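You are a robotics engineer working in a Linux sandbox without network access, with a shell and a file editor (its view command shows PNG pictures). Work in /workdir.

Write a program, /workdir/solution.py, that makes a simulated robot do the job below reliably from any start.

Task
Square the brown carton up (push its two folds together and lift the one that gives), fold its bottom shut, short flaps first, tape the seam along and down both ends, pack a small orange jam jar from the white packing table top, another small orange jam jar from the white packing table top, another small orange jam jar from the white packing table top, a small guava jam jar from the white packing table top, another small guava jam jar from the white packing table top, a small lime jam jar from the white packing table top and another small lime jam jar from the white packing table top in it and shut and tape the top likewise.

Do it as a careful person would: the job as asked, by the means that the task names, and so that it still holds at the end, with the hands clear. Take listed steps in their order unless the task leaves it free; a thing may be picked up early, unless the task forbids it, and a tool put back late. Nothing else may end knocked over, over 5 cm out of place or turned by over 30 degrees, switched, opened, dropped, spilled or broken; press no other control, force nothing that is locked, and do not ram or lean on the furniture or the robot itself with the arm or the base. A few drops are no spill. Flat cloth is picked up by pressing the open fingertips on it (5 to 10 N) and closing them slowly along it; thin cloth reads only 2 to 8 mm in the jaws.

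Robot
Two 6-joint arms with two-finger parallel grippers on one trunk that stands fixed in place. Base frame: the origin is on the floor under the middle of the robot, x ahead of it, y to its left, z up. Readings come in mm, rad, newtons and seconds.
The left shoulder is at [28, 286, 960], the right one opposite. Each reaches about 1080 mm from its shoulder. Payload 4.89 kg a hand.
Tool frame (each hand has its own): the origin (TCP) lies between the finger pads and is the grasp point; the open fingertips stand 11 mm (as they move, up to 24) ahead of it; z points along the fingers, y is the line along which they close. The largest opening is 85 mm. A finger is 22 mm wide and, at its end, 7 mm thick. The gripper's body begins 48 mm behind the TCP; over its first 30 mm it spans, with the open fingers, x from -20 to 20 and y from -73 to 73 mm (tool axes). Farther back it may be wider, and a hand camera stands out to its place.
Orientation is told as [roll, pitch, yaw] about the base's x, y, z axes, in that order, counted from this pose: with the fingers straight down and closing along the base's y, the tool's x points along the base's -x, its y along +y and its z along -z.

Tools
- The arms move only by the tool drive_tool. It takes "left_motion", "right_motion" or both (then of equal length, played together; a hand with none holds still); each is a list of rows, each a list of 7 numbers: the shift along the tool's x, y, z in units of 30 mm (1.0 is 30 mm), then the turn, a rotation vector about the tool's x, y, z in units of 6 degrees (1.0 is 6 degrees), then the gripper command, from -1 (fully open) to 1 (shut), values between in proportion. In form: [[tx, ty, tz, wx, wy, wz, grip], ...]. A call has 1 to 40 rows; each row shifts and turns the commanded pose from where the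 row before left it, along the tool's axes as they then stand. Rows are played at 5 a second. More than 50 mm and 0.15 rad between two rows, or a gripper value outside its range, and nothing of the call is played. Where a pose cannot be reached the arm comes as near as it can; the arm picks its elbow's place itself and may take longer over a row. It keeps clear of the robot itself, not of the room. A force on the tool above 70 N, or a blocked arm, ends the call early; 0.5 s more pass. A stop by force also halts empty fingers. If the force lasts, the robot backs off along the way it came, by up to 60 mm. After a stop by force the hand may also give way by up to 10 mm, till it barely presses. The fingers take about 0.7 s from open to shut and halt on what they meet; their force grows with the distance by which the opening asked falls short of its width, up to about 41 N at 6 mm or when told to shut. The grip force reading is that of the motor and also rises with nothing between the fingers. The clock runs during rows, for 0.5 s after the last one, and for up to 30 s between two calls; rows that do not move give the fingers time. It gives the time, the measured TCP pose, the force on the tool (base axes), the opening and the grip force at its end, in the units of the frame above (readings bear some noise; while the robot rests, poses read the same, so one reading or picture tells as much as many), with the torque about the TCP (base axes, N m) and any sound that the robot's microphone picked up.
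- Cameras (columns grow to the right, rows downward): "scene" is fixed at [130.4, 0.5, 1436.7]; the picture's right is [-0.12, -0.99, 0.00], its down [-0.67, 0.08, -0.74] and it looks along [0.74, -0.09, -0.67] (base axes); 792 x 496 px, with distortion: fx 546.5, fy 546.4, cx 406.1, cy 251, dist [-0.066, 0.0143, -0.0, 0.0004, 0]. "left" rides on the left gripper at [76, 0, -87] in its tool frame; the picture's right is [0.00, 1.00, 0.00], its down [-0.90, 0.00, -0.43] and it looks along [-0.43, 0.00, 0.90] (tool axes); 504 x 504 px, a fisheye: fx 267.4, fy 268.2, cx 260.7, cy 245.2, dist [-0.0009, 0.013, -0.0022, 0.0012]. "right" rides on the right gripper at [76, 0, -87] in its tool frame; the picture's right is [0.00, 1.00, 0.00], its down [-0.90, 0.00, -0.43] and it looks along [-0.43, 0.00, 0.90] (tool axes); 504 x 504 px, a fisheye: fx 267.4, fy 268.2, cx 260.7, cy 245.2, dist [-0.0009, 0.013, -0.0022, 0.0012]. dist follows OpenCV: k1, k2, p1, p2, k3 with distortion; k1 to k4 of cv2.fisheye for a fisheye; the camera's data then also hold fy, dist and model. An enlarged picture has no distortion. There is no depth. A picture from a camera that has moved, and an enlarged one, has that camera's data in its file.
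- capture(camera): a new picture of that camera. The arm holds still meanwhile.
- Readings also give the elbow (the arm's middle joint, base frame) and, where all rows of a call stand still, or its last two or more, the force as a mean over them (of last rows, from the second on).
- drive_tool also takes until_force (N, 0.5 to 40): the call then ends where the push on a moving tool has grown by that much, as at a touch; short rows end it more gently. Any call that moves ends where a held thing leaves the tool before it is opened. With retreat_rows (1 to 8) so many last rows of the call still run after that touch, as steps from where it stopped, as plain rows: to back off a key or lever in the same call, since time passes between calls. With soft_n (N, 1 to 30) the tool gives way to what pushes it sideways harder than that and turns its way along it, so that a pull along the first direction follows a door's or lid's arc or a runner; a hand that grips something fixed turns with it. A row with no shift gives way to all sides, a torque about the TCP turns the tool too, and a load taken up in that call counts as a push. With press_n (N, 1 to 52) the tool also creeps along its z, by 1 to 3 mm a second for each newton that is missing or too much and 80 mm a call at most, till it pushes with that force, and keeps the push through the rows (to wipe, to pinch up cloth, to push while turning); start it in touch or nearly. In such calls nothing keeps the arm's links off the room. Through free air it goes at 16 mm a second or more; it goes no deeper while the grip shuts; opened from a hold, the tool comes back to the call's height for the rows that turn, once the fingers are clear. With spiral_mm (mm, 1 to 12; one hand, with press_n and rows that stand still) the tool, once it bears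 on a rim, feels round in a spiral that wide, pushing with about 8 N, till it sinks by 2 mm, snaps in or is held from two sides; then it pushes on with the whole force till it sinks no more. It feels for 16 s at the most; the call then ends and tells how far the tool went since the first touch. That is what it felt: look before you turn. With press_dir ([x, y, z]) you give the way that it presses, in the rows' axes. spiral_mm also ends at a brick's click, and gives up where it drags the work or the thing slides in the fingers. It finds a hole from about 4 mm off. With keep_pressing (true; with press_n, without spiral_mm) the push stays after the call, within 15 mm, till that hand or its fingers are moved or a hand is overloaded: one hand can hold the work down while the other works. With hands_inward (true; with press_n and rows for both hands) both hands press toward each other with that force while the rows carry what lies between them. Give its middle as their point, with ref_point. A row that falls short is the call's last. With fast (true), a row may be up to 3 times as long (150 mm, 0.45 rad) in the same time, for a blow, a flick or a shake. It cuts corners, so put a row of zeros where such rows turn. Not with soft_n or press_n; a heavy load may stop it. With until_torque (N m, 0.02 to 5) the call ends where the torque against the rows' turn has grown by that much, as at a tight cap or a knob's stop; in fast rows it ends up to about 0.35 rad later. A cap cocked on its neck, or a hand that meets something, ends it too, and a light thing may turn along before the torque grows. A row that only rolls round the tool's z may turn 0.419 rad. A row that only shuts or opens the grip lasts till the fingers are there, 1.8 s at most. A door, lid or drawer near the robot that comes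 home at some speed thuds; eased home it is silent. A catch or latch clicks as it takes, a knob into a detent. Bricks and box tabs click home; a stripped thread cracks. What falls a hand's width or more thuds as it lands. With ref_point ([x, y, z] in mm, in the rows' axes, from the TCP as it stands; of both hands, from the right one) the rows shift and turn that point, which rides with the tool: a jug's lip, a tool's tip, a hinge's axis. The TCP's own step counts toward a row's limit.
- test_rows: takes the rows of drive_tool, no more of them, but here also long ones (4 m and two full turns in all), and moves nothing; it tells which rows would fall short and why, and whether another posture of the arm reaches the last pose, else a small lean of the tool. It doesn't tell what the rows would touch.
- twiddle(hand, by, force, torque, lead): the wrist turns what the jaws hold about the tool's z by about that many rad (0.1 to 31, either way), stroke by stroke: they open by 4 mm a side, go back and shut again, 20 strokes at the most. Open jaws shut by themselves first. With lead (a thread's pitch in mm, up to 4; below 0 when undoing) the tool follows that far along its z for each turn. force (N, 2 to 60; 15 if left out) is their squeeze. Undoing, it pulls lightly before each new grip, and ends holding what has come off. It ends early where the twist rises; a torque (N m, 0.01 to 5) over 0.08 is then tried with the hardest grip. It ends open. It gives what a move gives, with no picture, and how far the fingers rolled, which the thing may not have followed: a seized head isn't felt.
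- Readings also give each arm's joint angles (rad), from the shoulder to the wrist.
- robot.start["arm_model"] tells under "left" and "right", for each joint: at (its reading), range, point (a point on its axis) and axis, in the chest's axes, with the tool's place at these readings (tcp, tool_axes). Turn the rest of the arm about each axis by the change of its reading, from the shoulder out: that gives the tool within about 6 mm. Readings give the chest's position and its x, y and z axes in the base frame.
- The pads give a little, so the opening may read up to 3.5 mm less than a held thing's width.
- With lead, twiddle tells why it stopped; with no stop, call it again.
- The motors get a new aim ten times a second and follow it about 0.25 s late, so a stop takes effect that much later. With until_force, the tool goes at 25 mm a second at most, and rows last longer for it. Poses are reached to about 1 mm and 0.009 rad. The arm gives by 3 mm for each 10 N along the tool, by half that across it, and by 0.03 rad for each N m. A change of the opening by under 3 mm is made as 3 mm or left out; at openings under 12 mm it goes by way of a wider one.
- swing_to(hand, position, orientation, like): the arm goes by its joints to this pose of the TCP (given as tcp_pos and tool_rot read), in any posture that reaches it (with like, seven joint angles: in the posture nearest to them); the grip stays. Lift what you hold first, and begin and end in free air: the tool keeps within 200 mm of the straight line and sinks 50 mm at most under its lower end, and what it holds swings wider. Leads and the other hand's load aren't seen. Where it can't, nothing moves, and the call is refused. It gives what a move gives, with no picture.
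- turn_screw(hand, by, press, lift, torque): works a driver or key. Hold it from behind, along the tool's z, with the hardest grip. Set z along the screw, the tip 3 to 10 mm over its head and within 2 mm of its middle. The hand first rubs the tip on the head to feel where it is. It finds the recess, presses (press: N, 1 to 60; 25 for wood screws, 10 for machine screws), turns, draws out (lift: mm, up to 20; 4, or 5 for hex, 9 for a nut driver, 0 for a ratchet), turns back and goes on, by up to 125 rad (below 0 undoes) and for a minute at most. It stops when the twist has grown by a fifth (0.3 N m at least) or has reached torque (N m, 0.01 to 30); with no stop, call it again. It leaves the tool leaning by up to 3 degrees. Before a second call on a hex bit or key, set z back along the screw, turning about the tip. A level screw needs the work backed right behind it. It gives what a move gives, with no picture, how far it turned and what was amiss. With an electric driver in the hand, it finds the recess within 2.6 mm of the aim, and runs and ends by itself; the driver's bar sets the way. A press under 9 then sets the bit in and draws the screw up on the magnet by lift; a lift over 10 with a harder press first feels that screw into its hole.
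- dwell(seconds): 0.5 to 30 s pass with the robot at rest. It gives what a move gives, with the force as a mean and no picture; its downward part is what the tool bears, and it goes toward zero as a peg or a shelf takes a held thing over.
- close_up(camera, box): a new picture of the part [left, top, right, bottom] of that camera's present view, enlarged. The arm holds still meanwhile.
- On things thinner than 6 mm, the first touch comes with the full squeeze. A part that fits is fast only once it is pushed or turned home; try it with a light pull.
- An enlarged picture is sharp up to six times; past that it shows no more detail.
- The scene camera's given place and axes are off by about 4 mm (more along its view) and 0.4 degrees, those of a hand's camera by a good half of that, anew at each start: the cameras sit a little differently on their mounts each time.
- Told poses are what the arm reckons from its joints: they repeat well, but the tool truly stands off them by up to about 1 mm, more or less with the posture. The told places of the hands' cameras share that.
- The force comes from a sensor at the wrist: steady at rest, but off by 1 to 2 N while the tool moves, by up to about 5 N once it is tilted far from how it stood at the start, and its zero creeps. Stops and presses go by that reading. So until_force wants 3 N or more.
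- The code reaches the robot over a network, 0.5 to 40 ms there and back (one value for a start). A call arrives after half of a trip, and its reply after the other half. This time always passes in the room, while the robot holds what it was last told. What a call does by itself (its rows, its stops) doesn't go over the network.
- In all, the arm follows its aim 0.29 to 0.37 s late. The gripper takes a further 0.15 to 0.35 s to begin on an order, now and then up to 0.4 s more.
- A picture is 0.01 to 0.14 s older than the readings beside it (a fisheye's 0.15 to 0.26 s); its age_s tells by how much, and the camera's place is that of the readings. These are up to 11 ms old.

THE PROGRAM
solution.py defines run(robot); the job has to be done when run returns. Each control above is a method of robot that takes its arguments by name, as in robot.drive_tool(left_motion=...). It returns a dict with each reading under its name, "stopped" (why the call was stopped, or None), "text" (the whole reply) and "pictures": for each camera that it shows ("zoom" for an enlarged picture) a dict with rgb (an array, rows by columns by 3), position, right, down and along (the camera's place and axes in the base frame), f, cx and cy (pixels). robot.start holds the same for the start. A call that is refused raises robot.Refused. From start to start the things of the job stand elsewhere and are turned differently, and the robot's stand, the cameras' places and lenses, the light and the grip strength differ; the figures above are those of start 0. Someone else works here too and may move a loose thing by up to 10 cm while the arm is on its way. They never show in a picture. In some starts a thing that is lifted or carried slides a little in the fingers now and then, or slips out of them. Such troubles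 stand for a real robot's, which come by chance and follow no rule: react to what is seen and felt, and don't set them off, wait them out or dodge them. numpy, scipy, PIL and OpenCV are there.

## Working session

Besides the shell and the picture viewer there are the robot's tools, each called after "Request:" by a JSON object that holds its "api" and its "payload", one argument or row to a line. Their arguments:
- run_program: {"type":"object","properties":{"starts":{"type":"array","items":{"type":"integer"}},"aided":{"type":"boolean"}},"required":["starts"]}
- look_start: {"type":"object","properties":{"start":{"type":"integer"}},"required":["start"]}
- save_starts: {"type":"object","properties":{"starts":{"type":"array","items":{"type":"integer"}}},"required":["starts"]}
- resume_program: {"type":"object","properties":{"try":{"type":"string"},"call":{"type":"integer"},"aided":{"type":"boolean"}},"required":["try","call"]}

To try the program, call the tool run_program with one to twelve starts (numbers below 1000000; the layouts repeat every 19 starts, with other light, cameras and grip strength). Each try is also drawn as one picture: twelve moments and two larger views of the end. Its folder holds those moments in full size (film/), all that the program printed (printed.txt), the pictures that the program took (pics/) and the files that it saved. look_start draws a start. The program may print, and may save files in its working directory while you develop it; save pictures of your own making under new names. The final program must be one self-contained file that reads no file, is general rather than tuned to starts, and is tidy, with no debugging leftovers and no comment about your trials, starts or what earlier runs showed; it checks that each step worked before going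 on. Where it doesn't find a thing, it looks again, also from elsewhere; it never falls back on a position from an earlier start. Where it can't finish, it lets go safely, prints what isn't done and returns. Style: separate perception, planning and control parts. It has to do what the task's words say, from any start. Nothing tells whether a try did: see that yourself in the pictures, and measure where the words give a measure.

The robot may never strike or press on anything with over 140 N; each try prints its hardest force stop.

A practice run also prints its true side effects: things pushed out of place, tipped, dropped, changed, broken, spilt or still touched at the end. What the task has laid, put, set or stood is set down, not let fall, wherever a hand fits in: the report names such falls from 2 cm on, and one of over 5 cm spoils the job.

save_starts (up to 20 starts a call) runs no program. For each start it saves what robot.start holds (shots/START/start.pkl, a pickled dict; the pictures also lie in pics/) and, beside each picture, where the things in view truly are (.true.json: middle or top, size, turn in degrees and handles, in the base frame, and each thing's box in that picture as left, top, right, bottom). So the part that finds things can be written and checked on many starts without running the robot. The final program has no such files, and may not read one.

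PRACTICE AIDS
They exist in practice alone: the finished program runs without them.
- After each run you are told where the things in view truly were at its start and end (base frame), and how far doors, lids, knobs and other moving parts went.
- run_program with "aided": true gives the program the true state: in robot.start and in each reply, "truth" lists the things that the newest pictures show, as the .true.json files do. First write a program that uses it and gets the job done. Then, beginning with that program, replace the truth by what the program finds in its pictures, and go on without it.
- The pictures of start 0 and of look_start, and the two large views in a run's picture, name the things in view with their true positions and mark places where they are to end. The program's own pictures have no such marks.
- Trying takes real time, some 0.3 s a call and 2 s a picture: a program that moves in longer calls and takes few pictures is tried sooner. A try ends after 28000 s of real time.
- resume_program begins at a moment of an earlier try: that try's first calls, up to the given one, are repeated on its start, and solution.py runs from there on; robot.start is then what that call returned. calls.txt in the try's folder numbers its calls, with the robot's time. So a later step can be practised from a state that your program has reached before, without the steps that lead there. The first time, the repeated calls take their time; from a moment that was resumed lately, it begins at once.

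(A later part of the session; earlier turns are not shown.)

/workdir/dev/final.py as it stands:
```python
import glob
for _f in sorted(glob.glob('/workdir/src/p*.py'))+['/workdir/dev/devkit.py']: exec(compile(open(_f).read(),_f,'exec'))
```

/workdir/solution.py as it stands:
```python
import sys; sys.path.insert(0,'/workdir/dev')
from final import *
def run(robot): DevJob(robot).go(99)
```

```bash
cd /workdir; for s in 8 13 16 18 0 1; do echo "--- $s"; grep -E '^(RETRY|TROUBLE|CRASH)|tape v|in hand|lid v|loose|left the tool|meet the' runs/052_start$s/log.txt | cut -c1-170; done
```

```text
--- 8
   gun in hand True [-1.3 -0.4  4.7] [-0.1  3.7 -0.2]
   gun in hand True [-5.2  0.2  1.5] [ 0.1 17.   0.5]
   tape v33 True 36 36 35 34 35 43 48 48 43 44 49 54 57 60 60 62 65 - - - - - -
   jar in hand v56 q0.92 [ 0.3 -0.2  0.3] [ 1.6 -0.5 -0. ]
   lid v57 q0.87 [0.1 0.1 0. ]
   jar in hand v60 q0.92 [-3.2 -0.6  3.7] [-0.1 14.6 -0. ]
RETRY the jar has turned in the hand ['pack:360', 'measure_jar:420']
   jar in hand v66 q0.92 [ 2.6 -0.2 -0.1] [-0.8  1.3 -0. ]
   lid v67 q0.83 [-0.1 -1.4  0. ]
   jar in hand v71 q0.93 [ 0.3 -2.  -1.3] [-0.4  1.1  0. ]
   lid v72 q0.79 [-0.1 -0.6  0. ]
   jar in hand v75 q0.97 [-2.5 -1.3  0.8] [ 1.  -2.4  0. ]
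   lid v76 q0.86 [-1.5 -1.6  0. ]
   jar in hand v79 q1.00 [-2.   0.2  2. ] [-2.4 -1.7 -0. ]
   lid v80 q0.93 [ 2.3 -0.2  0. ]
   jar in hand v83 q0.97 [-0.6  0.1  1.5] [-1.7 -1.9 -0. ]
   lid v84 q0.90 [ 2.1 -0.6  0. ]
   jar in hand v87 q0.97 [0.1 0.3 0.6] [-1.6 -0.9  0. ]
   lid v88 q0.90 [ 1.2 -0.3  0. ]
   gun in hand True [-0.7 -0.4  4.6] [-0.2  2.3 -0.3]
   gun in hand True [-0.5  0.1  1.6] [0.6 3.9 0.4]
   tape v99 True 51 45 42 40 42 49 53 52 47 39 42 44 44 48 49 46 50 45 49 49 - - -
--- 13
   gun in hand True [-4.1 -0.1  0.9] [-0.2 10.6 -0.2]
   gun in hand True [-0.1 -0.6  2.6] [ 0.2  0.3 -0.3]
   tape v33 True 50 50 51 49 49 53 52 51 55 57 58 60 62 64 63 64 65 54 56 58 - - -
   jar in hand v61 q0.88 [ 0.1  0.5 -6.7] [ 1.3 -0.5  0. ]
   lid v62 q0.72 [-0.   1.2  0. ]
   jar in hand v65 q0.85 [ 0.5 -2.8 -9.4] [-1.1 -4.7  0. ]
   lid v66 q0.64 [ 1.  -2.1  0. ]
   jar in hand v69 q0.93 [ 0.  -1.  -0.8] [-0.7  1.3 -0. ]
   lid v70 q0.86 [-0.1  0.5  0. ]
   jar in hand v75 q0.84 [-6.5 -1.1  3.2] [-0.6 16.6 -0. ]
RETRY the jar has turned in the hand ['pack:360', 'measure_jar:420']
   jar in hand v81 q0.95 [-1.5 -0.9  1.4] [ 0.8 -2.6  0. ]
   lid v82 q0.76 [-3.1  0.4  0. ]
   jar in hand v86 q0.95 [-0.6 -2.   0.1] [-2.4 -2.3  0. ]
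   lid v87 q0.86 [0.2 2.2 0. ]
   jar in hand v92 q0.89 [ 0.4 -1.2  1.7] [ 0.9  0.1 -0. ]
   lid v93 q0.83 [-0.   0.8  0. ]
   jar in hand v96 q0.92 [ 0.8 -1.7  1. ] [-1.6 -2.4 -0. ]
   lid v97 q0.86 [1.7 0.3 0. ]
   gun in hand True [-3.2 -0.5  2.4] [ 0.4 16.  -0.1]
   gun in hand True [-2.2 -0.2  1.3] [-0.3 10.2 -0.5]
   tape v108 True 56 51 51 51 52 55 61 57 53 53 52 56 53 56 54 53 54 44 46 47 - - -
--- 16
   gun in hand True [ 2.  -0.5  4.7] [-0.6 -2.3 -0.6]
   gun in hand True [-2.3 -0.2 -0.6] [0.7 7.5 0.4]
   tape v33 True 46 38 37 32 34 38 43 50 46 48 46 55 54 58 57 56 59 - - - - - -
   jar in hand v56 q0.95 [-0.1 -1.3 -0.9] [ 1.2 -0.3  0. ]
   lid v57 q0.90 [1.3 1.2 0. ]
   jar in hand v60 q0.90 [-4.8 -0.8  2.8] [-1.  15.5 -0. ]
RETRY the jar has turned in the hand ['pack:360', 'measure_jar:420']
   jar in hand v66 q0.86 [-6.2 -1.  -2.5] [-0.6 14.8 -0. ]
RETRY the jar has turned in the hand ['pack:360', 'measure_jar:420']
   jar in hand v72 q0.89 [ 0.4 -0.9  0.2] [-0.7  0.9 -0. ]
   lid v73 q0.79 [-0.8  1.3  0. ]
   jar in hand v77 q0.93 [ 0.4 -1.2 -5.8] [ 0.3 -1.   0. ]
   lid v78 q0.90 [-2.2 -1.   0. ]
   jar in hand v81 q0.90 [ 0.  -1.8 -0.2] [ 0.5 -2.6 -0. ]
   lid v82 q0.83 [-0.9  0.2  0. ]
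   jar in hand v85 q1.00 [-0.1 -1.3 -3.3] [-2.3 -1.7 -0. ]
   lid v86 q0.97 [2.  0.9 0. ]
   jar in hand v89 q1.00 [-0.7 -0.7  0.7] [-1.8 -1.7 -0. ]
   lid v90 q0.97 [2.2 0.4 0. ]
   jar in hand v93 q0.95 [-1.2 -0.7  1.6] [-2.1 -2.2 -0. ]
   lid v94 q0.90 [1.8 2.  0. ]
   gun in hand True [-0.3 -0.4  2.7] [-0.6 -1.6 -0.7]
   gun in hand True [-0.2 -0.2  1.9] [0.9 3.3 0.6]
   tape v105 True 50 43 41 39 38 49 56 60 57 44 38 44 44 47 55 52 52 47 53 50 - - -
--- 18
   gun in hand False [0. 0. 0.] [0. 0. 0.]
RETRY the gun does not sit well in the hand ['close:197', 'lay_tape:279']
   gun in hand True [-3.5 -0.4  0.7] [ 0.4 17.5 -0.1]
   gun in hand True [-6.8 -0.1  1.7] [-0.2 14.8 -0.1]
   gun in hand True [-2.4  0.   0.1] [-0.1  5.6 -0.1]
   tape v41 True 35 33 29 26 26 31 31 29 31 33 38 41 45 47 47 52 54 67 70 74 - - -
   jar in hand v64 q0.95 [-1.1  0.1 -0.9] [1.5 0.2 0. ]
   lid v65 q0.90 [0.4 1.2 0. ]
   jar in hand v68 q0.90 [-3.5 -0.6  3.3] [-0.6  9.  -0. ]
   lid v69 q0.83 [-0.5  0.4  0. ]
   jar in hand v73 q0.87 [ 0.6 -1.1 -1.8] [-0.3  1.4  0. ]
   lid v74 q0.87 [-0.8  0.9  0. ]
   jar in hand v77 q0.95 [-1.5 -1.  -2.6] [ 0.3 -0.3 -0. ]
   lid v78 q0.76 [-0.9  0.   0. ]
   jar in hand v81 q0.92 [-1.6 -0.1 -0.3] [-1.5 -1.2 -0. ]
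   lid v82 q0.90 [1.3 2.7 0. ]
   jar in hand v85 q1.00 [-0.5  0.7  1.1] [ 0.6  0.1 -0. ]
   lid v86 q0.79 [0.4 1.1 0. ]
   jar in hand v89 q0.97 [-0.5 -0.2  0.4] [-2.1 -2.1  0. ]
   lid v90 q0.90 [0.7 2.2 0. ]
   gun in hand True [-7.2 -0.   0.8] [-1.3  9.4 -0.6]
   gun in hand True [-4.5  0.2 -1.1] [-0.3  8.   0.4]
   tape v101 True 46 38 35 31 30 34 37 36 30 31 32 36 37 40 43 43 48 58 62 59 - - -
--- 0
   gun in hand True [ 2.2 -1.1  6. ] [-0.  -1.5 -0.9]
   gun in hand True [-0.7 -0.1  1.1] [0.5 0.8 0.3]
   tape v38 True 51 48 50 49 51 50 54 56 54 54 56 66 71 73 70 66 76 43 - - - - -
   jar in hand v66 q0.90 [-2.4  0.3 -1. ] [0.4 0.5 0. ]
   lid v67 q0.86 [-1.9 -0.7  0. ]
   jar in hand v70 q0.90 [-4.2 -0.1  1.9] [ 1.  16.8  0. ]
RETRY the jar has turned in the hand ['pack:360', 'measure_jar:420']
   jar in hand v78 q0.90 [-2.6 -0.3  0.1] [0.1 1.  0. ]
   lid v79 q0.79 [-1.3 -0.7  0. ]
   jar in hand v82 q0.90 [-4.5  1.1  1. ] [-0.6 14.9  0. ]
RETRY the jar has turned in the hand ['pack:360', 'measure_jar:420']
   jar in hand v89 q0.85 [ 0.8  1.  -1.1] [-0.2  2.   0. ]
   lid v90 q0.86 [ 1.5 -1.1  0. ]
   jar in hand v94 q0.92 [ 2.   1.3 -1.6] [ 0.7  0.6 -0. ]
   lid v95 q0.86 [ 0.3 -0.9  0. ]
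   jar in hand v99 q0.97 [-0.3  0.9  0.6] [-0.2 -2.1  0. ]
   lid v100 q0.76 [ 2.6 -0.3  0. ]
   jar in hand v104 q0.97 [-1.3  0.7 -0.3] [ 0.8 -3.4  0. ]
   lid v105 q0.83 [ 2.8 -0.9  0. ]
   jar in hand v109 q0.92 [-0.8  0.5  1.2] [-0.3 -2.3  0. ]
   lid v110 q0.93 [ 1.9 -0.3  0. ]
   gun in hand True [ 1.6 -1.5  3.6] [ 0.3 -2.7 -0.9]
   gun in hand True [-0.8  0.3  1.6] [0.1 3.7 0.4]
   tape v121 True 53 52 49 50 50 55 55 56 56 53 71 77 81 72 65 65 74 - - - - - -
--- 1
   gun in hand True [-5.9 -0.8  2.4] [ 0.1 15.5 -0.3]
   gun in hand True [-2.7  0.5  0.6] [0.  4.3 0.4]
   tape v33 True 56 51 51 46 48 43 48 49 48 48 50 61 64 65 63 67 73 44 43 48 - - -
   jar in hand v56 q0.95 [-1.6 -1.3 -1.5] [-0.3  0.7  0. ]
   lid v57 q0.79 [-0.6 -0.8  0. ]
   jar in hand v60 q0.90 [ 1.9  0.7 -1.6] [-0.3  1.3 -0. ]
   lid v61 q0.83 [-0.2  0.6  0. ]
   jar in hand v64 q0.92 [ 0.8 -0.4 -1.1] [0.2 1.4 0. ]
   lid v65 q0.79 [-0.  -1.1  0. ]
   jar in hand v68 q0.86 [ 1.2 -0.3  1.5] [-0.  -0.2 -0. ]
   lid v69 q0.76 [-1.2 -0.8  0. ]
   jar in hand v72 q0.95 [-1.1  0.2 -0.4] [-0.4 -2.9  0. ]
   lid v73 q0.83 [ 2.4 -1.3  0. ]
   jar in hand v76 q0.97 [-0.4  0.6  1.9] [ 1.1 -3.  -0. ]
   lid v77 q1.00 [ 2.1 -1.6  0. ]
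   jar in hand v82 q0.97 [-0.5  0.2  2.3] [ 0.8 -3.9 -0. ]
   lid v83 q0.90 [ 2.9 -1.3  0. ]
   gun in hand True [-6.6 -0.5  2.2] [-0.2 17.4 -0.3]
   gun in hand True [-1.4  0.2  1.9] [-0.4  3.7 -0.1]
   tape v94 True 57 54 52 51 49 54 50 50 47 46 49 53 55 65 70 67 69 40 47 51 - - -
```

View /workdir/runs/052_start16/film.png

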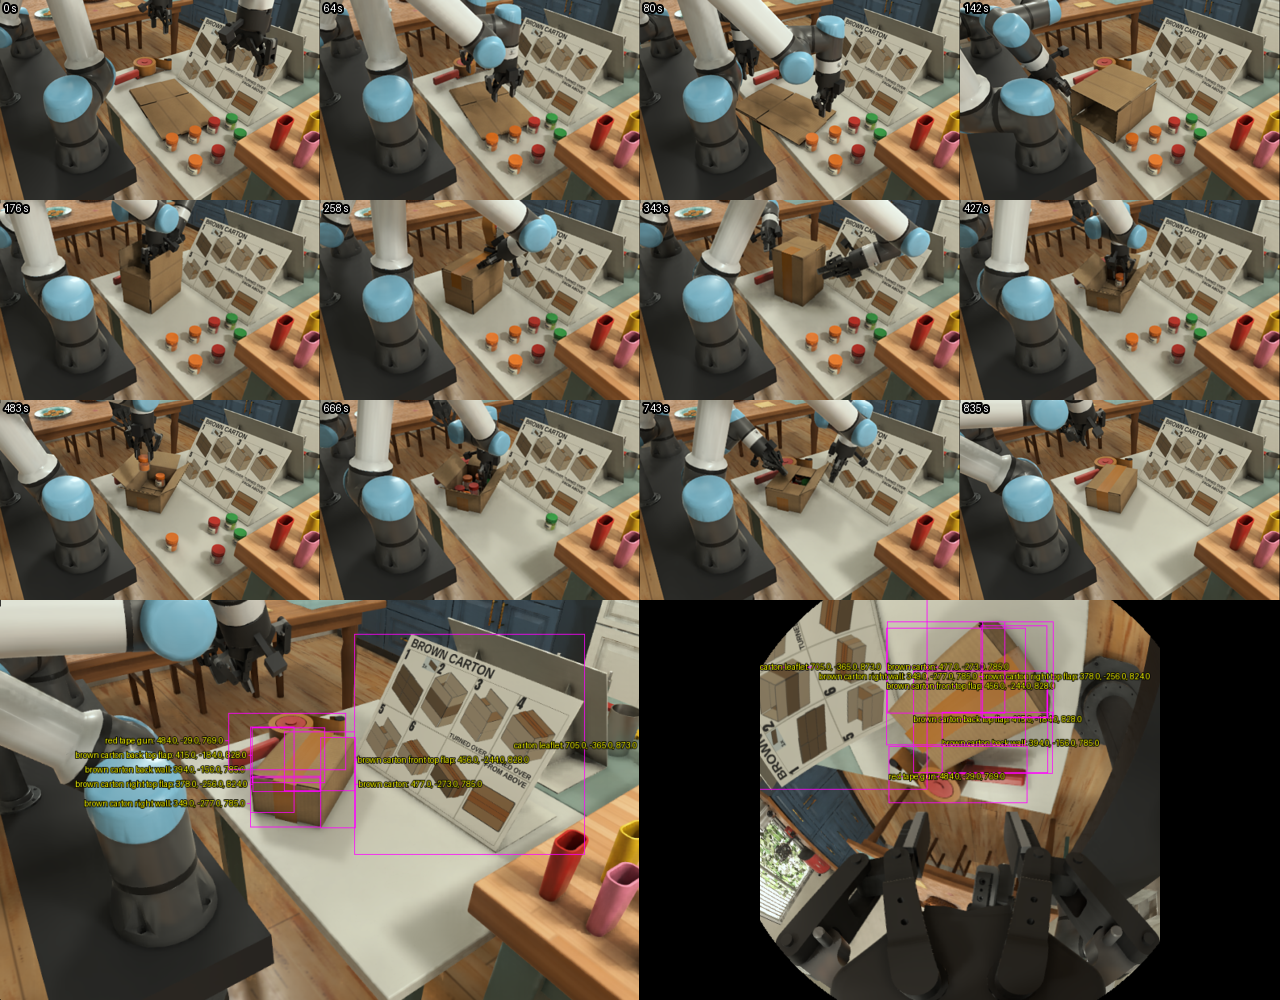

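```bash
cd /workdir; ./build; head -40 solution.py
```

```text
2633 solution.py
"""Square a flat carton up, fold and tape its bottom, pack seven jam jars in it, and fold and tape its top.

The parts, in order: geometry and models; planning (room, motions, layout); perception; control; the job.
Nothing is taken for granted about where things are: the table is found first, and its frame is the work frame.
"""

import contextlib
import copy
import dataclasses
import functools
import itertools
import re
import time

import cv2
import numpy as np
from scipy.optimize import least_squares
from scipy.spatial.transform import Rotation

HANDS = ('left', 'right')
OTHER = {'left': 'right', 'right': 'left'}
DOWN = np.diag([-1.0, 1.0, -1.0])
UP = np.array([0.0, 0.0, 1.0])


class Trouble(Exception):
    """A step could not be done, or did not hold up to its check."""


# ----------------------------------------------------------------------------
# Geometry: poses are 4 x 4 matrices, lengths in mm, angles in degrees
# ----------------------------------------------------------------------------

def vec(*v):
    return np.array(v, float)


def unit(v):
    v = np.asarray(v, float)
    return v / np.linalg.norm(v, axis=-1, keepdims=True)
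```

Request:
{"api": "run_program", "payload": {
  "starts": [21,22,25,28,29,31,33,34,36],
  "aided": false
}}

```text
start 21: the program ran to its end; ended at 809 s after 460 calls; force stops 0; side effects: none; picture: runs/053_start21/film.png
truly, at the start (base frame, mm): brown carton middle [554.0, 115.0, 742.0], turned -44.0 degrees; small orange jam jar middle [714.0, -105.0, 766.0], turned -59.0 degrees; brown carton inside top [528.0, 88.0, 813.0], turned -44.0 degrees; small orange jam jar middle [812.0, -182.0, 766.0], turned -38.0 degrees; small orange jam jar middle [785.0, -59.0, 766.0], turned -37.0 degrees; small guava jam jar middle [817.0, 92.0, 766.0], turned -26.0 degrees; small guava jam jar middle [876.0, -95.0, 766.0], turned -53.0 degrees; small lime jam jar middle [866.0, 13.0, 766.0], turned -40.0 degrees; small lime jam jar middle [931.0, -44.0, 766.0], turned -34.0 degrees; brown carton left wall middle [529.0, 139.0, 748.0], turned to 2.0 degrees (shut 90.0, open 0.0); brown carton left top flap middle [582.0, 193.0, 748.0], turned to 0.0 degrees (shut 90.0, open 0.0); brown carton front top flap middle [609.0, 171.0, 742.0], turned to 0.0 degrees (shut 90.0, open 0.0); brown carton left bottom flap middle [477.0, 86.0, 748.0], turned to 0.0 degrees (shut 90.0, open 0.0); brown carton front bottom flap middle [499.0, 58.0, 742.0], turned to 0.0 degrees (shut 90.0, open 0.0); red tape gun middle [457.0, 340.0, 769.0], turned 50.0 degrees; brown carton back wall middle [654.0, 17.0, 751.0], turned to 178.0 degrees (shut 90.0, open 0.0)
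truly, at the end (base frame, mm): brown carton middle [608.0, 92.0, 785.0], turned -120.0 degrees; brown carton right top flap middle [511.0, 66.0, 824.0], turned to 90.0 degrees (shut 90.0, open 0.0); brown carton back top flap middle [514.0, 147.0, 828.0], turned to 90.3 degrees (shut 90.0, open 0.0); brown carton right wall middle [493.0, 36.0, 785.0], turned to 90.4 degrees (shut 90.0, open 0.0); brown carton back wall middle [483.0, 164.0, 785.0], turned to 89.6 degrees (shut 90.0, open 0.0); brown carton front top flap middle [577.0, 110.0, 828.0], turned to 90.3 degrees (shut 90.0, open 0.0); brown carton left top flap middle [580.0, 191.0, 824.0], turned to 90.0 degrees (shut 90.0, open 0.0); brown carton left wall middle [598.0, 221.0, 785.0], turned to 90.4 degrees (shut 90.0, open 0.0); red tape gun middle [459.0, 345.0, 769.0], turned 50.0 degrees
truly, parts that move: brown carton left wall turns from 90 (shut) to 0 (open) degrees: 2 at the start, 2 to 135 on the way, 90.4 at the end; brown carton left top flap turns from 90 (shut) to 0 (open) degrees: 0 at the start, -100.5 to 102.9 on the way, 90 at the end; brown carton front top flap turns from 90 (shut) to 0 (open) degrees: 0 at the start, -97.4 to 90.3 on the way, 90.3 at the end; brown carton left bottom flap turns from 90 (shut) to 0 (open) degrees: 0 at the start, -2.7 to 103.4 on the way, 89.7 at the end; brown carton front bottom flap turns from 90 (shut) to 0 (open) degrees: 0 at the start, 0 to 90.1 on the way, 90 at the end; brown carton back wall turns from 90 (shut) to 0 (open) degrees: 178 at the start, 45 to 178 on the way, 89.6 at the end; brown carton back top flap turns from 90 (shut) to 0 (open) degrees: 0 at the start, -97.5 to 91.1 on the way, 90.3 at the end; brown carton right bottom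 flap turns from 90 (shut) to 0 (open) degrees: -0 at the start, -0 to 102.1 on the way, 89.7 at the end
Trying again, as the jar has turned in the hand.
The carton is packed and taped.

start 22: the program ran to its end; ended at 827 s after 458 calls; force stops 0; side effects: none; picture: runs/053_start22/film.png
truly, at the start (base frame, mm): brown carton middle [678.0, 253.0, 742.0], turned -46.0 degrees; small orange jam jar middle [818.0, -23.0, 766.0], turned -36.0 degrees; brown carton inside top [652.0, 227.0, 813.0], turned -46.0 degrees; small orange jam jar middle [747.0, -76.0, 766.0], turned -74.0 degrees; small orange jam jar middle [858.0, -114.0, 766.0], turned -45.0 degrees; small guava jam jar middle [899.0, -54.0, 766.0], turned -50.0 degrees; small guava jam jar middle [879.0, 26.0, 766.0], turned -51.0 degrees; small lime jam jar middle [979.0, 44.0, 766.0], turned -35.0 degrees; small lime jam jar middle [929.0, 109.0, 766.0], turned -49.0 degrees; brown carton left wall middle [654.0, 278.0, 748.0], turned to 2.0 degrees (shut 90.0, open 0.0); brown carton left top flap middle [708.0, 330.0, 748.0], turned to 0.0 degrees (shut 90.0, open 0.0); red tape gun middle [495.0, 374.0, 769.0], turned 51.0 degrees; brown carton left bottom flap middle [600.0, 226.0, 748.0], turned to 0.0 degrees (shut 90.0, open 0.0); brown carton front top flap middle [735.0, 308.0, 742.0], turned to 0.0 degrees (shut 90.0, open 0.0); brown carton front bottom flap middle [622.0, 198.0, 742.0], turned to 0.0 degrees (shut 90.0, open 0.0); brown carton back wall middle [776.0, 153.0, 751.0], turned to 178.0 degrees (shut 90.0, open 0.0)
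truly, at the end (base frame, mm): brown carton middle [631.0, 114.0, 785.0], turned -129.0 degrees; brown carton right top flap middle [530.0, 104.0, 824.0], turned to 90.0 degrees (shut 90.0, open 0.0); brown carton back top flap middle [548.0, 183.0, 828.0], turned to 90.3 degrees (shut 90.0, open 0.0); brown carton front top flap middle [603.0, 136.0, 828.0], turned to 90.3 degrees (shut 90.0, open 0.0); brown carton back wall middle [520.0, 205.0, 785.0], turned to 89.7 degrees (shut 90.0, open 0.0); brown carton right wall middle [507.0, 77.0, 785.0], turned to 90.3 degrees (shut 90.0, open 0.0); brown carton left top flap middle [620.0, 215.0, 824.0], turned to 90.0 degrees (shut 90.0, open 0.0); brown carton back bottom flap middle [548.0, 183.0, 742.0], turned to 90.0 degrees (shut 90.0, open 0.0); brown carton left wall middle [643.0, 242.0, 785.0], turned to 90.3 degrees (shut 90.0, open 0.0); red tape gun middle [498.0, 375.0, 769.0], turned 50.0 degrees
truly, parts that move: brown carton left wall turns from 90 (shut) to 0 (open) degrees: 2 at the start, 2 to 135 on the way, 90.3 at the end; brown carton left top flap turns from 90 (shut) to 0 (open) degrees: 0 at the start, -98.2 to 102.8 on the way, 90 at the end; brown carton left bottom flap turns from 90 (shut) to 0 (open) degrees: 0 at the start, -2.5 to 104.4 on the way, 89.7 at the end; brown carton front top flap turns from 90 (shut) to 0 (open) degrees: 0 at the start, -95.7 to 90.3 on the way, 90.3 at the end; brown carton front bottom flap turns from 90 (shut) to 0 (open) degrees: 0 at the start, 0 to 90.3 on the way, 90 at the end; brown carton back wall turns from 90 (shut) to 0 (open) degrees: 178 at the start, 45 to 178 on the way, 89.7 at the end; brown carton right bottom flap turns from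 90 (shut) to 0 (open) degrees: -0 at the start, -0.1 to 103 on the way, 89.7 at the end; brown carton back bottom flap turns from 90 (shut) to 0 (open) degrees: 0 at the start, 0 to 91.2 on the way, 90 at the end
Trying again, as the jar is not seen in its place.
The carton is packed and taped.

start 25: the program ran to its end; ended at 845 s after 478 calls; force stops 0; side effects: none; picture: runs/053_start25/film.png
truly, at the start (base frame, mm): brown carton middle [690.0, 93.0, 742.0], turned -26.0 degrees; small orange jam jar middle [766.0, -174.0, 766.0], turned -60.0 degrees; brown carton inside top [674.0, 60.0, 813.0], turned -26.0 degrees; small orange jam jar middle [848.0, -132.0, 766.0], turned -34.0 degrees; small orange jam jar middle [876.0, -217.0, 766.0], turned -25.0 degrees; small guava jam jar middle [929.0, -151.0, 766.0], turned -34.0 degrees; small guava jam jar middle [905.0, -80.0, 766.0], turned -49.0 degrees; small lime jam jar middle [997.0, -114.0, 766.0], turned -20.0 degrees; small lime jam jar middle [979.0, -14.0, 766.0], turned -41.0 degrees; brown carton left wall middle [659.0, 109.0, 748.0], turned to 2.0 degrees (shut 90.0, open 0.0); brown carton left top flap middle [691.0, 176.0, 748.0], turned to 0.0 degrees (shut 90.0, open 0.0); red tape gun middle [528.0, 269.0, 769.0], turned 50.0 degrees; brown carton left bottom flap middle [626.0, 41.0, 748.0], turned to 0.0 degrees (shut 90.0, open 0.0); brown carton front top flap middle [725.0, 165.0, 742.0], turned to 0.0 degrees (shut 90.0, open 0.0); brown carton front bottom flap middle [656.0, 22.0, 742.0], turned to 0.0 degrees (shut 90.0, open 0.0); brown carton back wall middle [817.0, 33.0, 751.0], turned to 178.0 degrees (shut 90.0, open 0.0)
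truly, at the end (base frame, mm): brown carton middle [680.0, 25.0, 785.0], turned -119.0 degrees; brown carton back top flap middle [587.0, 80.0, 828.0], turned to 90.3 degrees (shut 90.0, open 0.0); brown carton right top flap middle [584.0, -2.0, 824.0], turned to 90.0 degrees (shut 90.0, open 0.0); brown carton back wall middle [556.0, 97.0, 785.0], turned to 89.1 degrees (shut 90.0, open 0.0); brown carton front top flap middle [649.0, 42.0, 828.0], turned to 90.3 degrees (shut 90.0, open 0.0); brown carton left top flap middle [652.0, 123.0, 824.0], turned to 90.0 degrees (shut 90.0, open 0.0); brown carton right wall middle [566.0, -32.0, 785.0], turned to 90.9 degrees (shut 90.0, open 0.0); brown carton left wall middle [670.0, 154.0, 785.0], turned to 90.9 degrees (shut 90.0, open 0.0); red tape gun middle [529.0, 271.0, 769.0], turned 50.0 degrees
truly, parts that move: brown carton left wall turns from 90 (shut) to 0 (open) degrees: 2 at the start, 2 to 135 on the way, 90.9 at the end; brown carton left top flap turns from 90 (shut) to 0 (open) degrees: 0 at the start, -98.8 to 103.6 on the way, 90 at the end; brown carton left bottom flap turns from 90 (shut) to 0 (open) degrees: 0 at the start, -2.6 to 103.4 on the way, 89.7 at the end; brown carton front top flap turns from 90 (shut) to 0 (open) degrees: 0 at the start, -95.8 to 90.3 on the way, 90.3 at the end; brown carton front bottom flap turns from 90 (shut) to 0 (open) degrees: 0 at the start, 0 to 90.2 on the way, 90 at the end; brown carton back wall turns from 90 (shut) to 0 (open) degrees: 178 at the start, 45 to 178 on the way, 89.1 at the end; brown carton back bottom flap turns from 90 (shut) to 0 (open) degrees: 0 at the start, 0 to 91 on the way, 90 at the end; brown carton right bottom flap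 turns from 90 (shut) to 0 (open) degrees: -0 at the start, -0.1 to 102.4 on the way, 89.7 at the end
Trying again, as the right hand has lost what it held.
Trying again, as the jar is not seen in its place.
The carton is packed and taped.

start 28: the program ran to its end; ended at 213 s after 67 calls; force stops 0; side effects: none; picture: runs/053_start28/film.png
truly, at the start (base frame, mm): brown carton middle [494.0, 59.0, 742.0], turned -53.0 degrees; small orange jam jar middle [692.0, -157.0, 766.0], turned -49.0 degrees; brown carton inside top [464.0, 37.0, 813.0], turned -53.0 degrees; small orange jam jar middle [719.0, -223.0, 766.0], turned -59.0 degrees; small orange jam jar middle [636.0, -190.0, 766.0], turned -55.0 degrees; small guava jam jar middle [771.0, -76.0, 766.0], turned -33.0 degrees; small guava jam jar middle [794.0, -157.0, 766.0], turned -73.0 degrees; small lime jam jar middle [866.0, -108.0, 766.0], turned -65.0 degrees; small lime jam jar middle [802.0, -8.0, 766.0], turned -37.0 degrees; brown carton left top flap middle [533.0, 132.0, 748.0], turned to 0.0 degrees (shut 90.0, open 0.0); red tape gun middle [396.0, 273.0, 769.0], turned 49.0 degrees; brown carton front top flap middle [557.0, 106.0, 742.0], turned to 0.0 degrees (shut 90.0, open 0.0); brown carton left wall middle [473.0, 87.0, 748.0], turned to 2.0 degrees (shut 90.0, open 0.0); brown carton left bottom flap middle [412.0, 42.0, 748.0], turned to 0.0 degrees (shut 90.0, open 0.0); carton leaflet middle [782.0, 267.0, 873.0], turned -45.0 degrees; brown carton front bottom flap middle [430.0, 12.0, 742.0], turned to 0.0 degrees (shut 90.0, open 0.0)
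truly, at the end (base frame, mm): brown carton middle [494.0, 59.0, 742.0], turned -53.0 degrees; small orange jam jar middle [692.0, -157.0, 766.0], turned -49.0 degrees; brown carton inside top [464.0, 37.0, 813.0], turned -53.0 degrees; small orange jam jar middle [719.0, -223.0, 766.0], turned -59.0 degrees; small orange jam jar middle [636.0, -190.0, 766.0], turned -55.0 degrees; small guava jam jar middle [771.0, -76.0, 766.0], turned -33.0 degrees; small guava jam jar middle [794.0, -157.0, 766.0], turned -73.0 degrees; small lime jam jar middle [866.0, -108.0, 766.0], turned -65.0 degrees; small lime jam jar middle [802.0, -8.0, 766.0], turned -37.0 degrees; brown carton back bottom flap middle [514.0, -100.0, 751.0], turned to 0.0 degrees (shut 90.0, open 0.0); brown carton right bottom flap middle [538.0, -126.0, 744.0], turned to -0.0 degrees (shut 90.0, open 0.0); brown carton front bottom flap middle [430.0, 12.0, 742.0], turned to 0.0 degrees (shut 90.0, open 0.0); brown carton left bottom flap middle [412.0, 42.0, 748.0], turned to 0.0 degrees (shut 90.0, open 0.0); brown carton back wall middle [577.0, -53.0, 751.0], turned to 178.0 degrees (shut 90.0, open 0.0); brown carton left wall middle [473.0, 87.0, 748.0], turned to 2.0 degrees (shut 90.0, open 0.0); brown carton back top flap middle [640.0, -6.0, 751.0], turned to 0.0 degrees (shut 90.0, open 0.0)
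truly, parts that move: brown carton left top flap turns from 90 (shut) to 0 (open) degrees: 0 at the start, 0 to 0 on the way, 0 at the end; brown carton front top flap turns from 90 (shut) to 0 (open) degrees: 0 at the start, 0 to 0 on the way, 0 at the end; brown carton left wall turns from 90 (shut) to 0 (open) degrees: 2 at the start, 2 to 2 on the way, 2 at the end; brown carton left bottom flap turns from 90 (shut) to 0 (open) degrees: 0 at the start, 0 to 0 on the way, 0 at the end; brown carton front bottom flap turns from 90 (shut) to 0 (open) degrees: 0 at the start, 0 to 0 on the way, 0 at the end; brown carton back bottom flap turns from 90 (shut) to 0 (open) degrees: 0 at the start, 0 to 0 on the way, 0 at the end; brown carton back wall turns from 90 (shut) to 0 (open) degrees: 178 at the start, 178 to 178 on the way, 178 at the end; brown carton right bottom flap turns from 90 (shut) to 0 (open) degrees: -0 at the start, -0 to -0 on the way, -0 at the end
Trying again, as these are not found: carton.
Trying again, as the packing table is not found.
Trying again, as the packing table is not found.
Trying again, as the packing table is not found.
Given up, as the packing table is not found. Not done: find the things; square the carton up; stand the carton bottom up; fold the bottom shut and tape it; turn the carton over; open the top flaps; pack jar 1 (orange); pack jar 2 (orange); pack jar 3 (orange); pack jar 4 (guava); pack jar 5 (guava); pack jar 6 (lime); pack jar 7 (lime); fold the top shut and tape it.

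start 29: the program ran to its end; ended at 812 s after 453 calls; force stops 0; side effects: none; picture: runs/053_start29/film.png
truly, at the start (base frame, mm): small orange jam jar middle [651.0, -68.0, 766.0], turned -61.0 degrees; brown carton inside top [540.0, 184.0, 813.0], turned -51.0 degrees; small orange jam jar middle [735.0, -28.0, 766.0], turned -46.0 degrees; small orange jam jar middle [751.0, -128.0, 766.0], turned -38.0 degrees; small guava jam jar middle [793.0, -73.0, 766.0], turned -78.0 degrees; small guava jam jar middle [783.0, 38.0, 766.0], turned -41.0 degrees; small lime jam jar middle [875.0, 3.0, 766.0], turned -9.0 degrees; small lime jam jar middle [839.0, 80.0, 766.0], turned -70.0 degrees; brown carton left wall middle [546.0, 235.0, 748.0], turned to 2.0 degrees (shut 90.0, open 0.0); brown carton left top flap middle [604.0, 282.0, 748.0], turned to 0.0 degrees (shut 90.0, open 0.0); red tape gun middle [431.0, 384.0, 769.0], turned 48.0 degrees; brown carton left bottom flap middle [488.0, 187.0, 748.0], turned to 0.0 degrees (shut 90.0, open 0.0); brown carton front top flap middle [630.0, 258.0, 742.0], turned to 0.0 degrees (shut 90.0, open 0.0); brown carton front bottom flap middle [508.0, 158.0, 742.0], turned to 0.0 degrees (shut 90.0, open 0.0); brown carton right bottom flap middle [622.0, 25.0, 744.0], turned to -0.0 degrees (shut 90.0, open 0.0); brown carton back bottom flap middle [596.0, 50.0, 751.0], turned to 0.0 degrees (shut 90.0, open 0.0)
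truly, at the end (base frame, mm): brown carton middle [580.0, 146.0, 785.0], turned -109.0 degrees; brown carton right top flap middle [489.0, 102.0, 824.0], turned to 90.0 degrees (shut 90.0, open 0.0); brown carton back top flap middle [478.0, 182.0, 828.0], turned to 90.3 degrees (shut 90.0, open 0.0); brown carton back wall middle [444.0, 193.0, 785.0], turned to 89.5 degrees (shut 90.0, open 0.0); brown carton right wall middle [478.0, 68.0, 785.0], turned to 90.5 degrees (shut 90.0, open 0.0); brown carton front top flap middle [546.0, 157.0, 828.0], turned to 90.3 degrees (shut 90.0, open 0.0); brown carton left top flap middle [534.0, 237.0, 824.0], turned to 90.0 degrees (shut 90.0, open 0.0); brown carton left wall middle [546.0, 271.0, 785.0], turned to 90.5 degrees (shut 90.0, open 0.0); red tape gun middle [434.0, 387.0, 769.0], turned 47.0 degrees
truly, parts that move: brown carton left wall turns from 90 (shut) to 0 (open) degrees: 2 at the start, 2 to 135 on the way, 90.5 at the end; brown carton left top flap turns from 90 (shut) to 0 (open) degrees: 0 at the start, -97.3 to 103.6 on the way, 90 at the end; brown carton left bottom flap turns from 90 (shut) to 0 (open) degrees: 0 at the start, -2.5 to 103.2 on the way, 89.7 at the end; brown carton front top flap turns from 90 (shut) to 0 (open) degrees: 0 at the start, -95.7 to 90.3 on the way, 90.3 at the end; brown carton front bottom flap turns from 90 (shut) to 0 (open) degrees: 0 at the start, 0 to 90 on the way, 90 at the end; brown carton right bottom flap turns from 90 (shut) to 0 (open) degrees: -0 at the start, -0 to 102.5 on the way, 89.7 at the end; brown carton back bottom flap turns from 90 (shut) to 0 (open) degrees: 0 at the start, 0 to 91.2 on the way, 90 at the end; brown carton back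 top flap turns from 90 (shut) to 0 (open) degrees: 0 at the start, -95.6 to 91.1 on the way, 90.3 at the end
Trying again, as the jar has turned in the hand.
The carton is packed and taped.

start 31: the program ran to its end; ended at 798 s after 447 calls; force stops 0; side effects: none; picture: runs/053_start31/film.png
truly, at the start (base frame, mm): small orange jam jar middle [832.0, -280.0, 766.0], turned -36.0 degrees; brown carton inside top [560.0, -16.0, 813.0], turned -35.0 degrees; small orange jam jar middle [811.0, -145.0, 766.0], turned -53.0 degrees; small orange jam jar middle [767.0, -218.0, 766.0], turned -56.0 degrees; small guava jam jar middle [903.0, -209.0, 766.0], turned -46.0 degrees; small guava jam jar middle [848.0, -90.0, 766.0], turned -47.0 degrees; small lime jam jar middle [899.0, -42.0, 766.0], turned -34.0 degrees; small lime jam jar middle [975.0, -122.0, 766.0], turned -31.0 degrees; brown carton left top flap middle [596.0, 96.0, 748.0], turned to 0.0 degrees (shut 90.0, open 0.0); brown carton left wall middle [553.0, 34.0, 748.0], turned to 2.0 degrees (shut 90.0, open 0.0); brown carton front top flap middle [627.0, 78.0, 742.0], turned to 0.0 degrees (shut 90.0, open 0.0); ice pop mould middle [1003.0, -296.0, 942.0], turned -41.0 degrees; red tape gun middle [492.0, 234.0, 769.0], turned 50.0 degrees; brown carton right bottom flap middle [681.0, -148.0, 744.0], turned to -0.0 degrees (shut 90.0, open 0.0); brown carton left bottom flap middle [510.0, -27.0, 748.0], turned to 0.0 degrees (shut 90.0, open 0.0); brown carton back bottom flap middle [650.0, -131.0, 751.0], turned to 0.0 degrees (shut 90.0, open 0.0)
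truly, at the end (base frame, mm): brown carton middle [658.0, 3.0, 785.0], turned -120.0 degrees; brown carton back top flap middle [565.0, 57.0, 828.0], turned to 90.3 degrees (shut 90.0, open 0.0); brown carton right top flap middle [561.0, -23.0, 824.0], turned to 90.0 degrees (shut 90.0, open 0.0); brown carton back wall middle [534.0, 75.0, 785.0], turned to 89.5 degrees (shut 90.0, open 0.0); brown carton front top flap middle [627.0, 20.0, 828.0], turned to 90.2 degrees (shut 90.0, open 0.0); brown carton left top flap middle [631.0, 101.0, 824.0], turned to 90.0 degrees (shut 90.0, open 0.0); brown carton right wall middle [543.0, -54.0, 785.0], turned to 90.5 degrees (shut 90.0, open 0.0); brown carton left wall middle [648.0, 132.0, 785.0], turned to 90.5 degrees (shut 90.0, open 0.0); red tape gun middle [495.0, 235.0, 769.0], turned 50.0 degrees
truly, parts that move: brown carton left top flap turns from 90 (shut) to 0 (open) degrees: 0 at the start, -97.3 to 102.4 on the way, 90 at the end; brown carton left wall turns from 90 (shut) to 0 (open) degrees: 2 at the start, 2 to 135 on the way, 90.5 at the end; brown carton front top flap turns from 90 (shut) to 0 (open) degrees: 0 at the start, -97.7 to 90.2 on the way, 90.2 at the end; brown carton right bottom flap turns from 90 (shut) to 0 (open) degrees: -0 at the start, -0 to 103 on the way, 89.7 at the end; brown carton left bottom flap turns from 90 (shut) to 0 (open) degrees: 0 at the start, -2.7 to 104.6 on the way, 89.7 at the end; brown carton back bottom flap turns from 90 (shut) to 0 (open) degrees: 0 at the start, 0 to 91.2 on the way, 90 at the end; brown carton front bottom flap turns from 90 (shut) to 0 (open) degrees: 0 at the start, 0 to 90 on the way, 90 at the end; brown carton right wall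 turns from 90 (shut) to 0 (open) degrees: 2 at the start, 2 to 135 on the way, 90.5 at the end
Trying again, as the jar is not seen in its place.
The carton is packed and taped.

start 33: the program ran to its end; ended at 722 s after 395 calls; force stops 0; side effects: none; picture: runs/053_start33/film.png
truly, at the start (base frame, mm): brown carton middle [585.0, 69.0, 742.0], turned -49.0 degrees; small orange jam jar middle [692.0, -195.0, 766.0], turned -55.0 degrees; brown carton inside top [557.0, 45.0, 813.0], turned -49.0 degrees; small orange jam jar middle [783.0, -178.0, 766.0], turned -50.0 degrees; small orange jam jar middle [744.0, -242.0, 766.0], turned -53.0 degrees; small guava jam jar middle [848.0, -156.0, 766.0], turned -43.0 degrees; small guava jam jar middle [802.0, -106.0, 766.0], turned -43.0 degrees; small lime jam jar middle [879.0, -47.0, 766.0], turned -76.0 degrees; small lime jam jar middle [958.0, -77.0, 766.0], turned -37.0 degrees; brown carton left wall middle [562.0, 96.0, 748.0], turned to 2.0 degrees (shut 90.0, open 0.0); brown carton left top flap middle [619.0, 145.0, 748.0], turned to 0.0 degrees (shut 90.0, open 0.0); brown carton left bottom flap middle [506.0, 47.0, 748.0], turned to 0.0 degrees (shut 90.0, open 0.0); brown carton front top flap middle [645.0, 121.0, 742.0], turned to 0.0 degrees (shut 90.0, open 0.0); brown carton front bottom flap middle [526.0, 18.0, 742.0], turned to 0.0 degrees (shut 90.0, open 0.0); ice pop mould middle [968.0, -261.0, 942.0], turned -41.0 degrees; red tape gun middle [457.0, 269.0, 769.0], turned 50.0 degrees
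truly, at the end (base frame, mm): brown carton middle [645.0, 18.0, 785.0], turned -121.0 degrees; brown carton back top flap middle [551.0, 72.0, 828.0], turned to 90.3 degrees (shut 90.0, open 0.0); brown carton right top flap middle [546.0, -7.0, 824.0], turned to 90.0 degrees (shut 90.0, open 0.0); brown carton back wall middle [521.0, 90.0, 785.0], turned to 90.7 degrees (shut 90.0, open 0.0); brown carton front top flap middle [614.0, 36.0, 828.0], turned to 90.3 degrees (shut 90.0, open 0.0); brown carton left top flap middle [619.0, 115.0, 824.0], turned to 90.0 degrees (shut 90.0, open 0.0); brown carton right wall middle [528.0, -38.0, 785.0], turned to 89.3 degrees (shut 90.0, open 0.0); brown carton left wall middle [637.0, 146.0, 785.0], turned to 89.3 degrees (shut 90.0, open 0.0); red tape gun middle [460.0, 273.0, 769.0], turned 50.0 degrees
truly, parts that move: brown carton left wall turns from 90 (shut) to 0 (open) degrees: 2 at the start, 2 to 135 on the way, 89.3 at the end; brown carton left top flap turns from 90 (shut) to 0 (open) degrees: 0 at the start, -98.4 to 103.6 on the way, 90 at the end; brown carton left bottom flap turns from 90 (shut) to 0 (open) degrees: 0 at the start, -2.5 to 103.6 on the way, 89.7 at the end; brown carton front top flap turns from 90 (shut) to 0 (open) degrees: 0 at the start, -95.2 to 90.3 on the way, 90.3 at the end; brown carton front bottom flap turns from 90 (shut) to 0 (open) degrees: 0 at the start, 0 to 90.3 on the way, 90 at the end; brown carton right bottom flap turns from 90 (shut) to 0 (open) degrees: -0 at the start, -0 to 103.2 on the way, 89.8 at the end; brown carton back bottom flap turns from 90 (shut) to 0 (open) degrees: 0 at the start, 0 to 91.2 on the way, 90 at the end; brown carton back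 wall turns from 90 (shut) to 0 (open) degrees: 178 at the start, 45 to 178 on the way, 90.7 at the end
The carton is packed and taped.

start 34: the program ran to its end; ended at 754 s after 417 calls; force stops 0; side effects: none; picture: runs/053_start34/film.png
truly, at the start (base frame, mm): small orange jam jar middle [736.0, -170.0, 766.0], turned -63.0 degrees; brown carton inside top [454.0, 96.0, 813.0], turned -21.0 degrees; small orange jam jar middle [645.0, -130.0, 766.0], turned -41.0 degrees; small orange jam jar middle [704.0, -49.0, 766.0], turned -49.0 degrees; small guava jam jar middle [808.0, -101.0, 766.0], turned -62.0 degrees; small guava jam jar middle [750.0, 2.0, 766.0], turned -73.0 degrees; small lime jam jar middle [850.0, -31.0, 766.0], turned -17.0 degrees; small lime jam jar middle [817.0, 49.0, 766.0], turned -56.0 degrees; brown carton front top flap middle [495.0, 204.0, 742.0], turned to 0.0 degrees (shut 90.0, open 0.0); brown carton left top flap middle [461.0, 213.0, 748.0], turned to 0.0 degrees (shut 90.0, open 0.0); carton leaflet middle [787.0, 276.0, 873.0], turned -45.0 degrees; brown carton back top flap middle [626.0, 155.0, 751.0], turned to 0.0 degrees (shut 90.0, open 0.0); red tape gun middle [383.0, 335.0, 769.0], turned 49.0 degrees; brown carton right top flap middle [658.0, 139.0, 744.0], turned to -0.0 degrees (shut 90.0, open 0.0); brown carton left wall middle [435.0, 143.0, 748.0], turned to 2.0 degrees (shut 90.0, open 0.0); brown carton back wall middle [598.0, 81.0, 751.0], turned to 178.0 degrees (shut 90.0, open 0.0)
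truly, at the end (base frame, mm): brown carton middle [557.0, 75.0, 785.0], turned -119.0 degrees; brown carton right top flap middle [460.0, 48.0, 824.0], turned to 90.0 degrees (shut 90.0, open 0.0); brown carton back top flap middle [463.0, 128.0, 828.0], turned to 90.3 degrees (shut 90.0, open 0.0); brown carton right wall middle [442.0, 17.0, 785.0], turned to 90.3 degrees (shut 90.0, open 0.0); brown carton back wall middle [432.0, 146.0, 785.0], turned to 89.7 degrees (shut 90.0, open 0.0); brown carton front top flap middle [526.0, 92.0, 828.0], turned to 90.1 degrees (shut 90.0, open 0.0); brown carton left top flap middle [529.0, 172.0, 824.0], turned to 90.0 degrees (shut 90.0, open 0.0); brown carton left wall middle [546.0, 204.0, 785.0], turned to 90.3 degrees (shut 90.0, open 0.0); red tape gun middle [385.0, 335.0, 769.0], turned 50.0 degrees
truly, parts that move: brown carton front top flap turns from 90 (shut) to 0 (open) degrees: 0 at the start, -95.8 to 90.1 on the way, 90.1 at the end; brown carton left top flap turns from 90 (shut) to 0 (open) degrees: 0 at the start, -97.5 to 102.4 on the way, 90 at the end; brown carton back top flap turns from 90 (shut) to 0 (open) degrees: 0 at the start, -95.8 to 91.1 on the way, 90.3 at the end; brown carton right top flap turns from 90 (shut) to 0 (open) degrees: -0 at the start, -97.1 to 102.2 on the way, 90 at the end; brown carton left wall turns from 90 (shut) to 0 (open) degrees: 2 at the start, 2 to 135 on the way, 90.3 at the end; brown carton back wall turns from 90 (shut) to 0 (open) degrees: 178 at the start, 45 to 178 on the way, 89.7 at the end; brown carton right bottom flap turns from 90 (shut) to 0 (open) degrees: -0 at the start, -0 to 102.4 on the way, 89.7 at the end; brown carton back bottom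 flap turns from 90 (shut) to 0 (open) degrees: 0 at the start, 0 to 91.2 on the way, 90 at the end
Trying again, as the jar has turned in the hand.
The carton is packed and taped.

start 36: the program ran to its end; ended at 841 s after 477 calls; force stops 0; side effects: none; picture: runs/053_start36/film.png
truly, at the start (base frame, mm): brown carton middle [668.0, 195.0, 742.0], turned -47.0 degrees; small orange jam jar middle [827.0, -56.0, 766.0], turned -46.0 degrees; brown carton inside top [641.0, 170.0, 813.0], turned -47.0 degrees; small orange jam jar middle [881.0, -162.0, 766.0], turned -43.0 degrees; small orange jam jar middle [789.0, -121.0, 766.0], turned -52.0 degrees; small guava jam jar middle [957.0, -98.0, 766.0], turned -55.0 degrees; small guava jam jar middle [876.0, -10.0, 766.0], turned -70.0 degrees; small lime jam jar middle [960.0, 54.0, 766.0], turned -58.0 degrees; small lime jam jar middle [1025.0, 9.0, 766.0], turned -59.0 degrees; brown carton left wall middle [644.0, 221.0, 748.0], turned to 2.0 degrees (shut 90.0, open 0.0); brown carton left top flap middle [699.0, 272.0, 748.0], turned to 0.0 degrees (shut 90.0, open 0.0); brown carton front top flap middle [726.0, 249.0, 742.0], turned to 0.0 degrees (shut 90.0, open 0.0); brown carton left bottom flap middle [589.0, 170.0, 748.0], turned to 0.0 degrees (shut 90.0, open 0.0); brown carton front bottom flap middle [610.0, 142.0, 742.0], turned to 0.0 degrees (shut 90.0, open 0.0); red tape gun middle [528.0, 340.0, 769.0], turned 50.0 degrees; brown carton back wall middle [763.0, 93.0, 751.0], turned to 178.0 degrees (shut 90.0, open 0.0)
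truly, at the end (base frame, mm): brown carton middle [665.0, 78.0, 785.0], turned -129.0 degrees; brown carton right top flap middle [566.0, 68.0, 824.0], turned to 90.0 degrees (shut 90.0, open 0.0); brown carton back top flap middle [583.0, 148.0, 828.0], turned to 90.3 degrees (shut 90.0, open 0.0); brown carton front top flap middle [637.0, 100.0, 828.0], turned to 90.2 degrees (shut 90.0, open 0.0); brown carton back wall middle [555.0, 170.0, 785.0], turned to 88.9 degrees (shut 90.0, open 0.0); brown carton right wall middle [543.0, 41.0, 785.0], turned to 91.1 degrees (shut 90.0, open 0.0); brown carton left top flap middle [654.0, 180.0, 824.0], turned to 90.0 degrees (shut 90.0, open 0.0); brown carton back bottom flap middle [583.0, 148.0, 742.0], turned to 90.0 degrees (shut 90.0, open 0.0); brown carton left wall middle [677.0, 207.0, 785.0], turned to 91.1 degrees (shut 90.0, open 0.0); red tape gun middle [532.0, 341.0, 769.0], turned 50.0 degrees
truly, parts that move: brown carton left wall turns from 90 (shut) to 0 (open) degrees: 2 at the start, 2 to 135 on the way, 91.1 at the end; brown carton left top flap turns from 90 (shut) to 0 (open) degrees: 0 at the start, -98.6 to 102.3 on the way, 90 at the end; brown carton front top flap turns from 90 (shut) to 0 (open) degrees: 0 at the start, -96 to 90.2 on the way, 90.2 at the end; brown carton left bottom flap turns from 90 (shut) to 0 (open) degrees: 0 at the start, -2.7 to 103.9 on the way, 89.7 at the end; brown carton front bottom flap turns from 90 (shut) to 0 (open) degrees: 0 at the start, 0 to 90.3 on the way, 90 at the end; brown carton back wall turns from 90 (shut) to 0 (open) degrees: 178 at the start, 45 to 178 on the way, 88.9 at the end; brown carton right bottom flap turns from 90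 (shut) to 0 (open) degrees: -0 at the start, -0.1 to 102.8 on the way, 89.7 at the end; brown carton back bottom flap turns from 90 (shut) to 0 (open) degrees: 0 at the start, 0 to 91.2 on the way, 90 at the end
Trying again, as the jar is not seen in its place.
The carton is packed and taped.
```

```bash
cd /workdir; cp solution.py fallback_053.py; ls runs/053_start22 | head; ls runs/053_start22/pics | wc -l; ls runs/053_start22/pics | head -8; head -5 runs/053_start22/calls.txt; cat runs/053_start22/pics/$(ls runs/053_start22/pics | grep json | sed -n 5p)
```

```text
calls.txt
film
film.png
pics
printed.txt
solution.py
214
000_left.json
000_left.png
000_right.json
000_right.png
000_scene.json
000_scene.png
003_left.json
003_left.png
1 1.8 s drive_tool
2 4.4 s drive_tool
3 4.4 s capture
4 4.5 s capture
5 21.7 s drive_tool
{"position": [393.2, -431.9, 1172.0], "right": [0.2701, 0.8955, 0.3537], "down": [0.5705, -0.4447, 0.6905], "along": [0.7756, 0.0153, -0.631], "f": 267.4, "cx": 260.7, "cy": 245.2, "fy": 268.2, "dist": [-0.0009, 0.013, -0.0022, 0.0012], "model": "fisheye", "age_s": 0.163}
```

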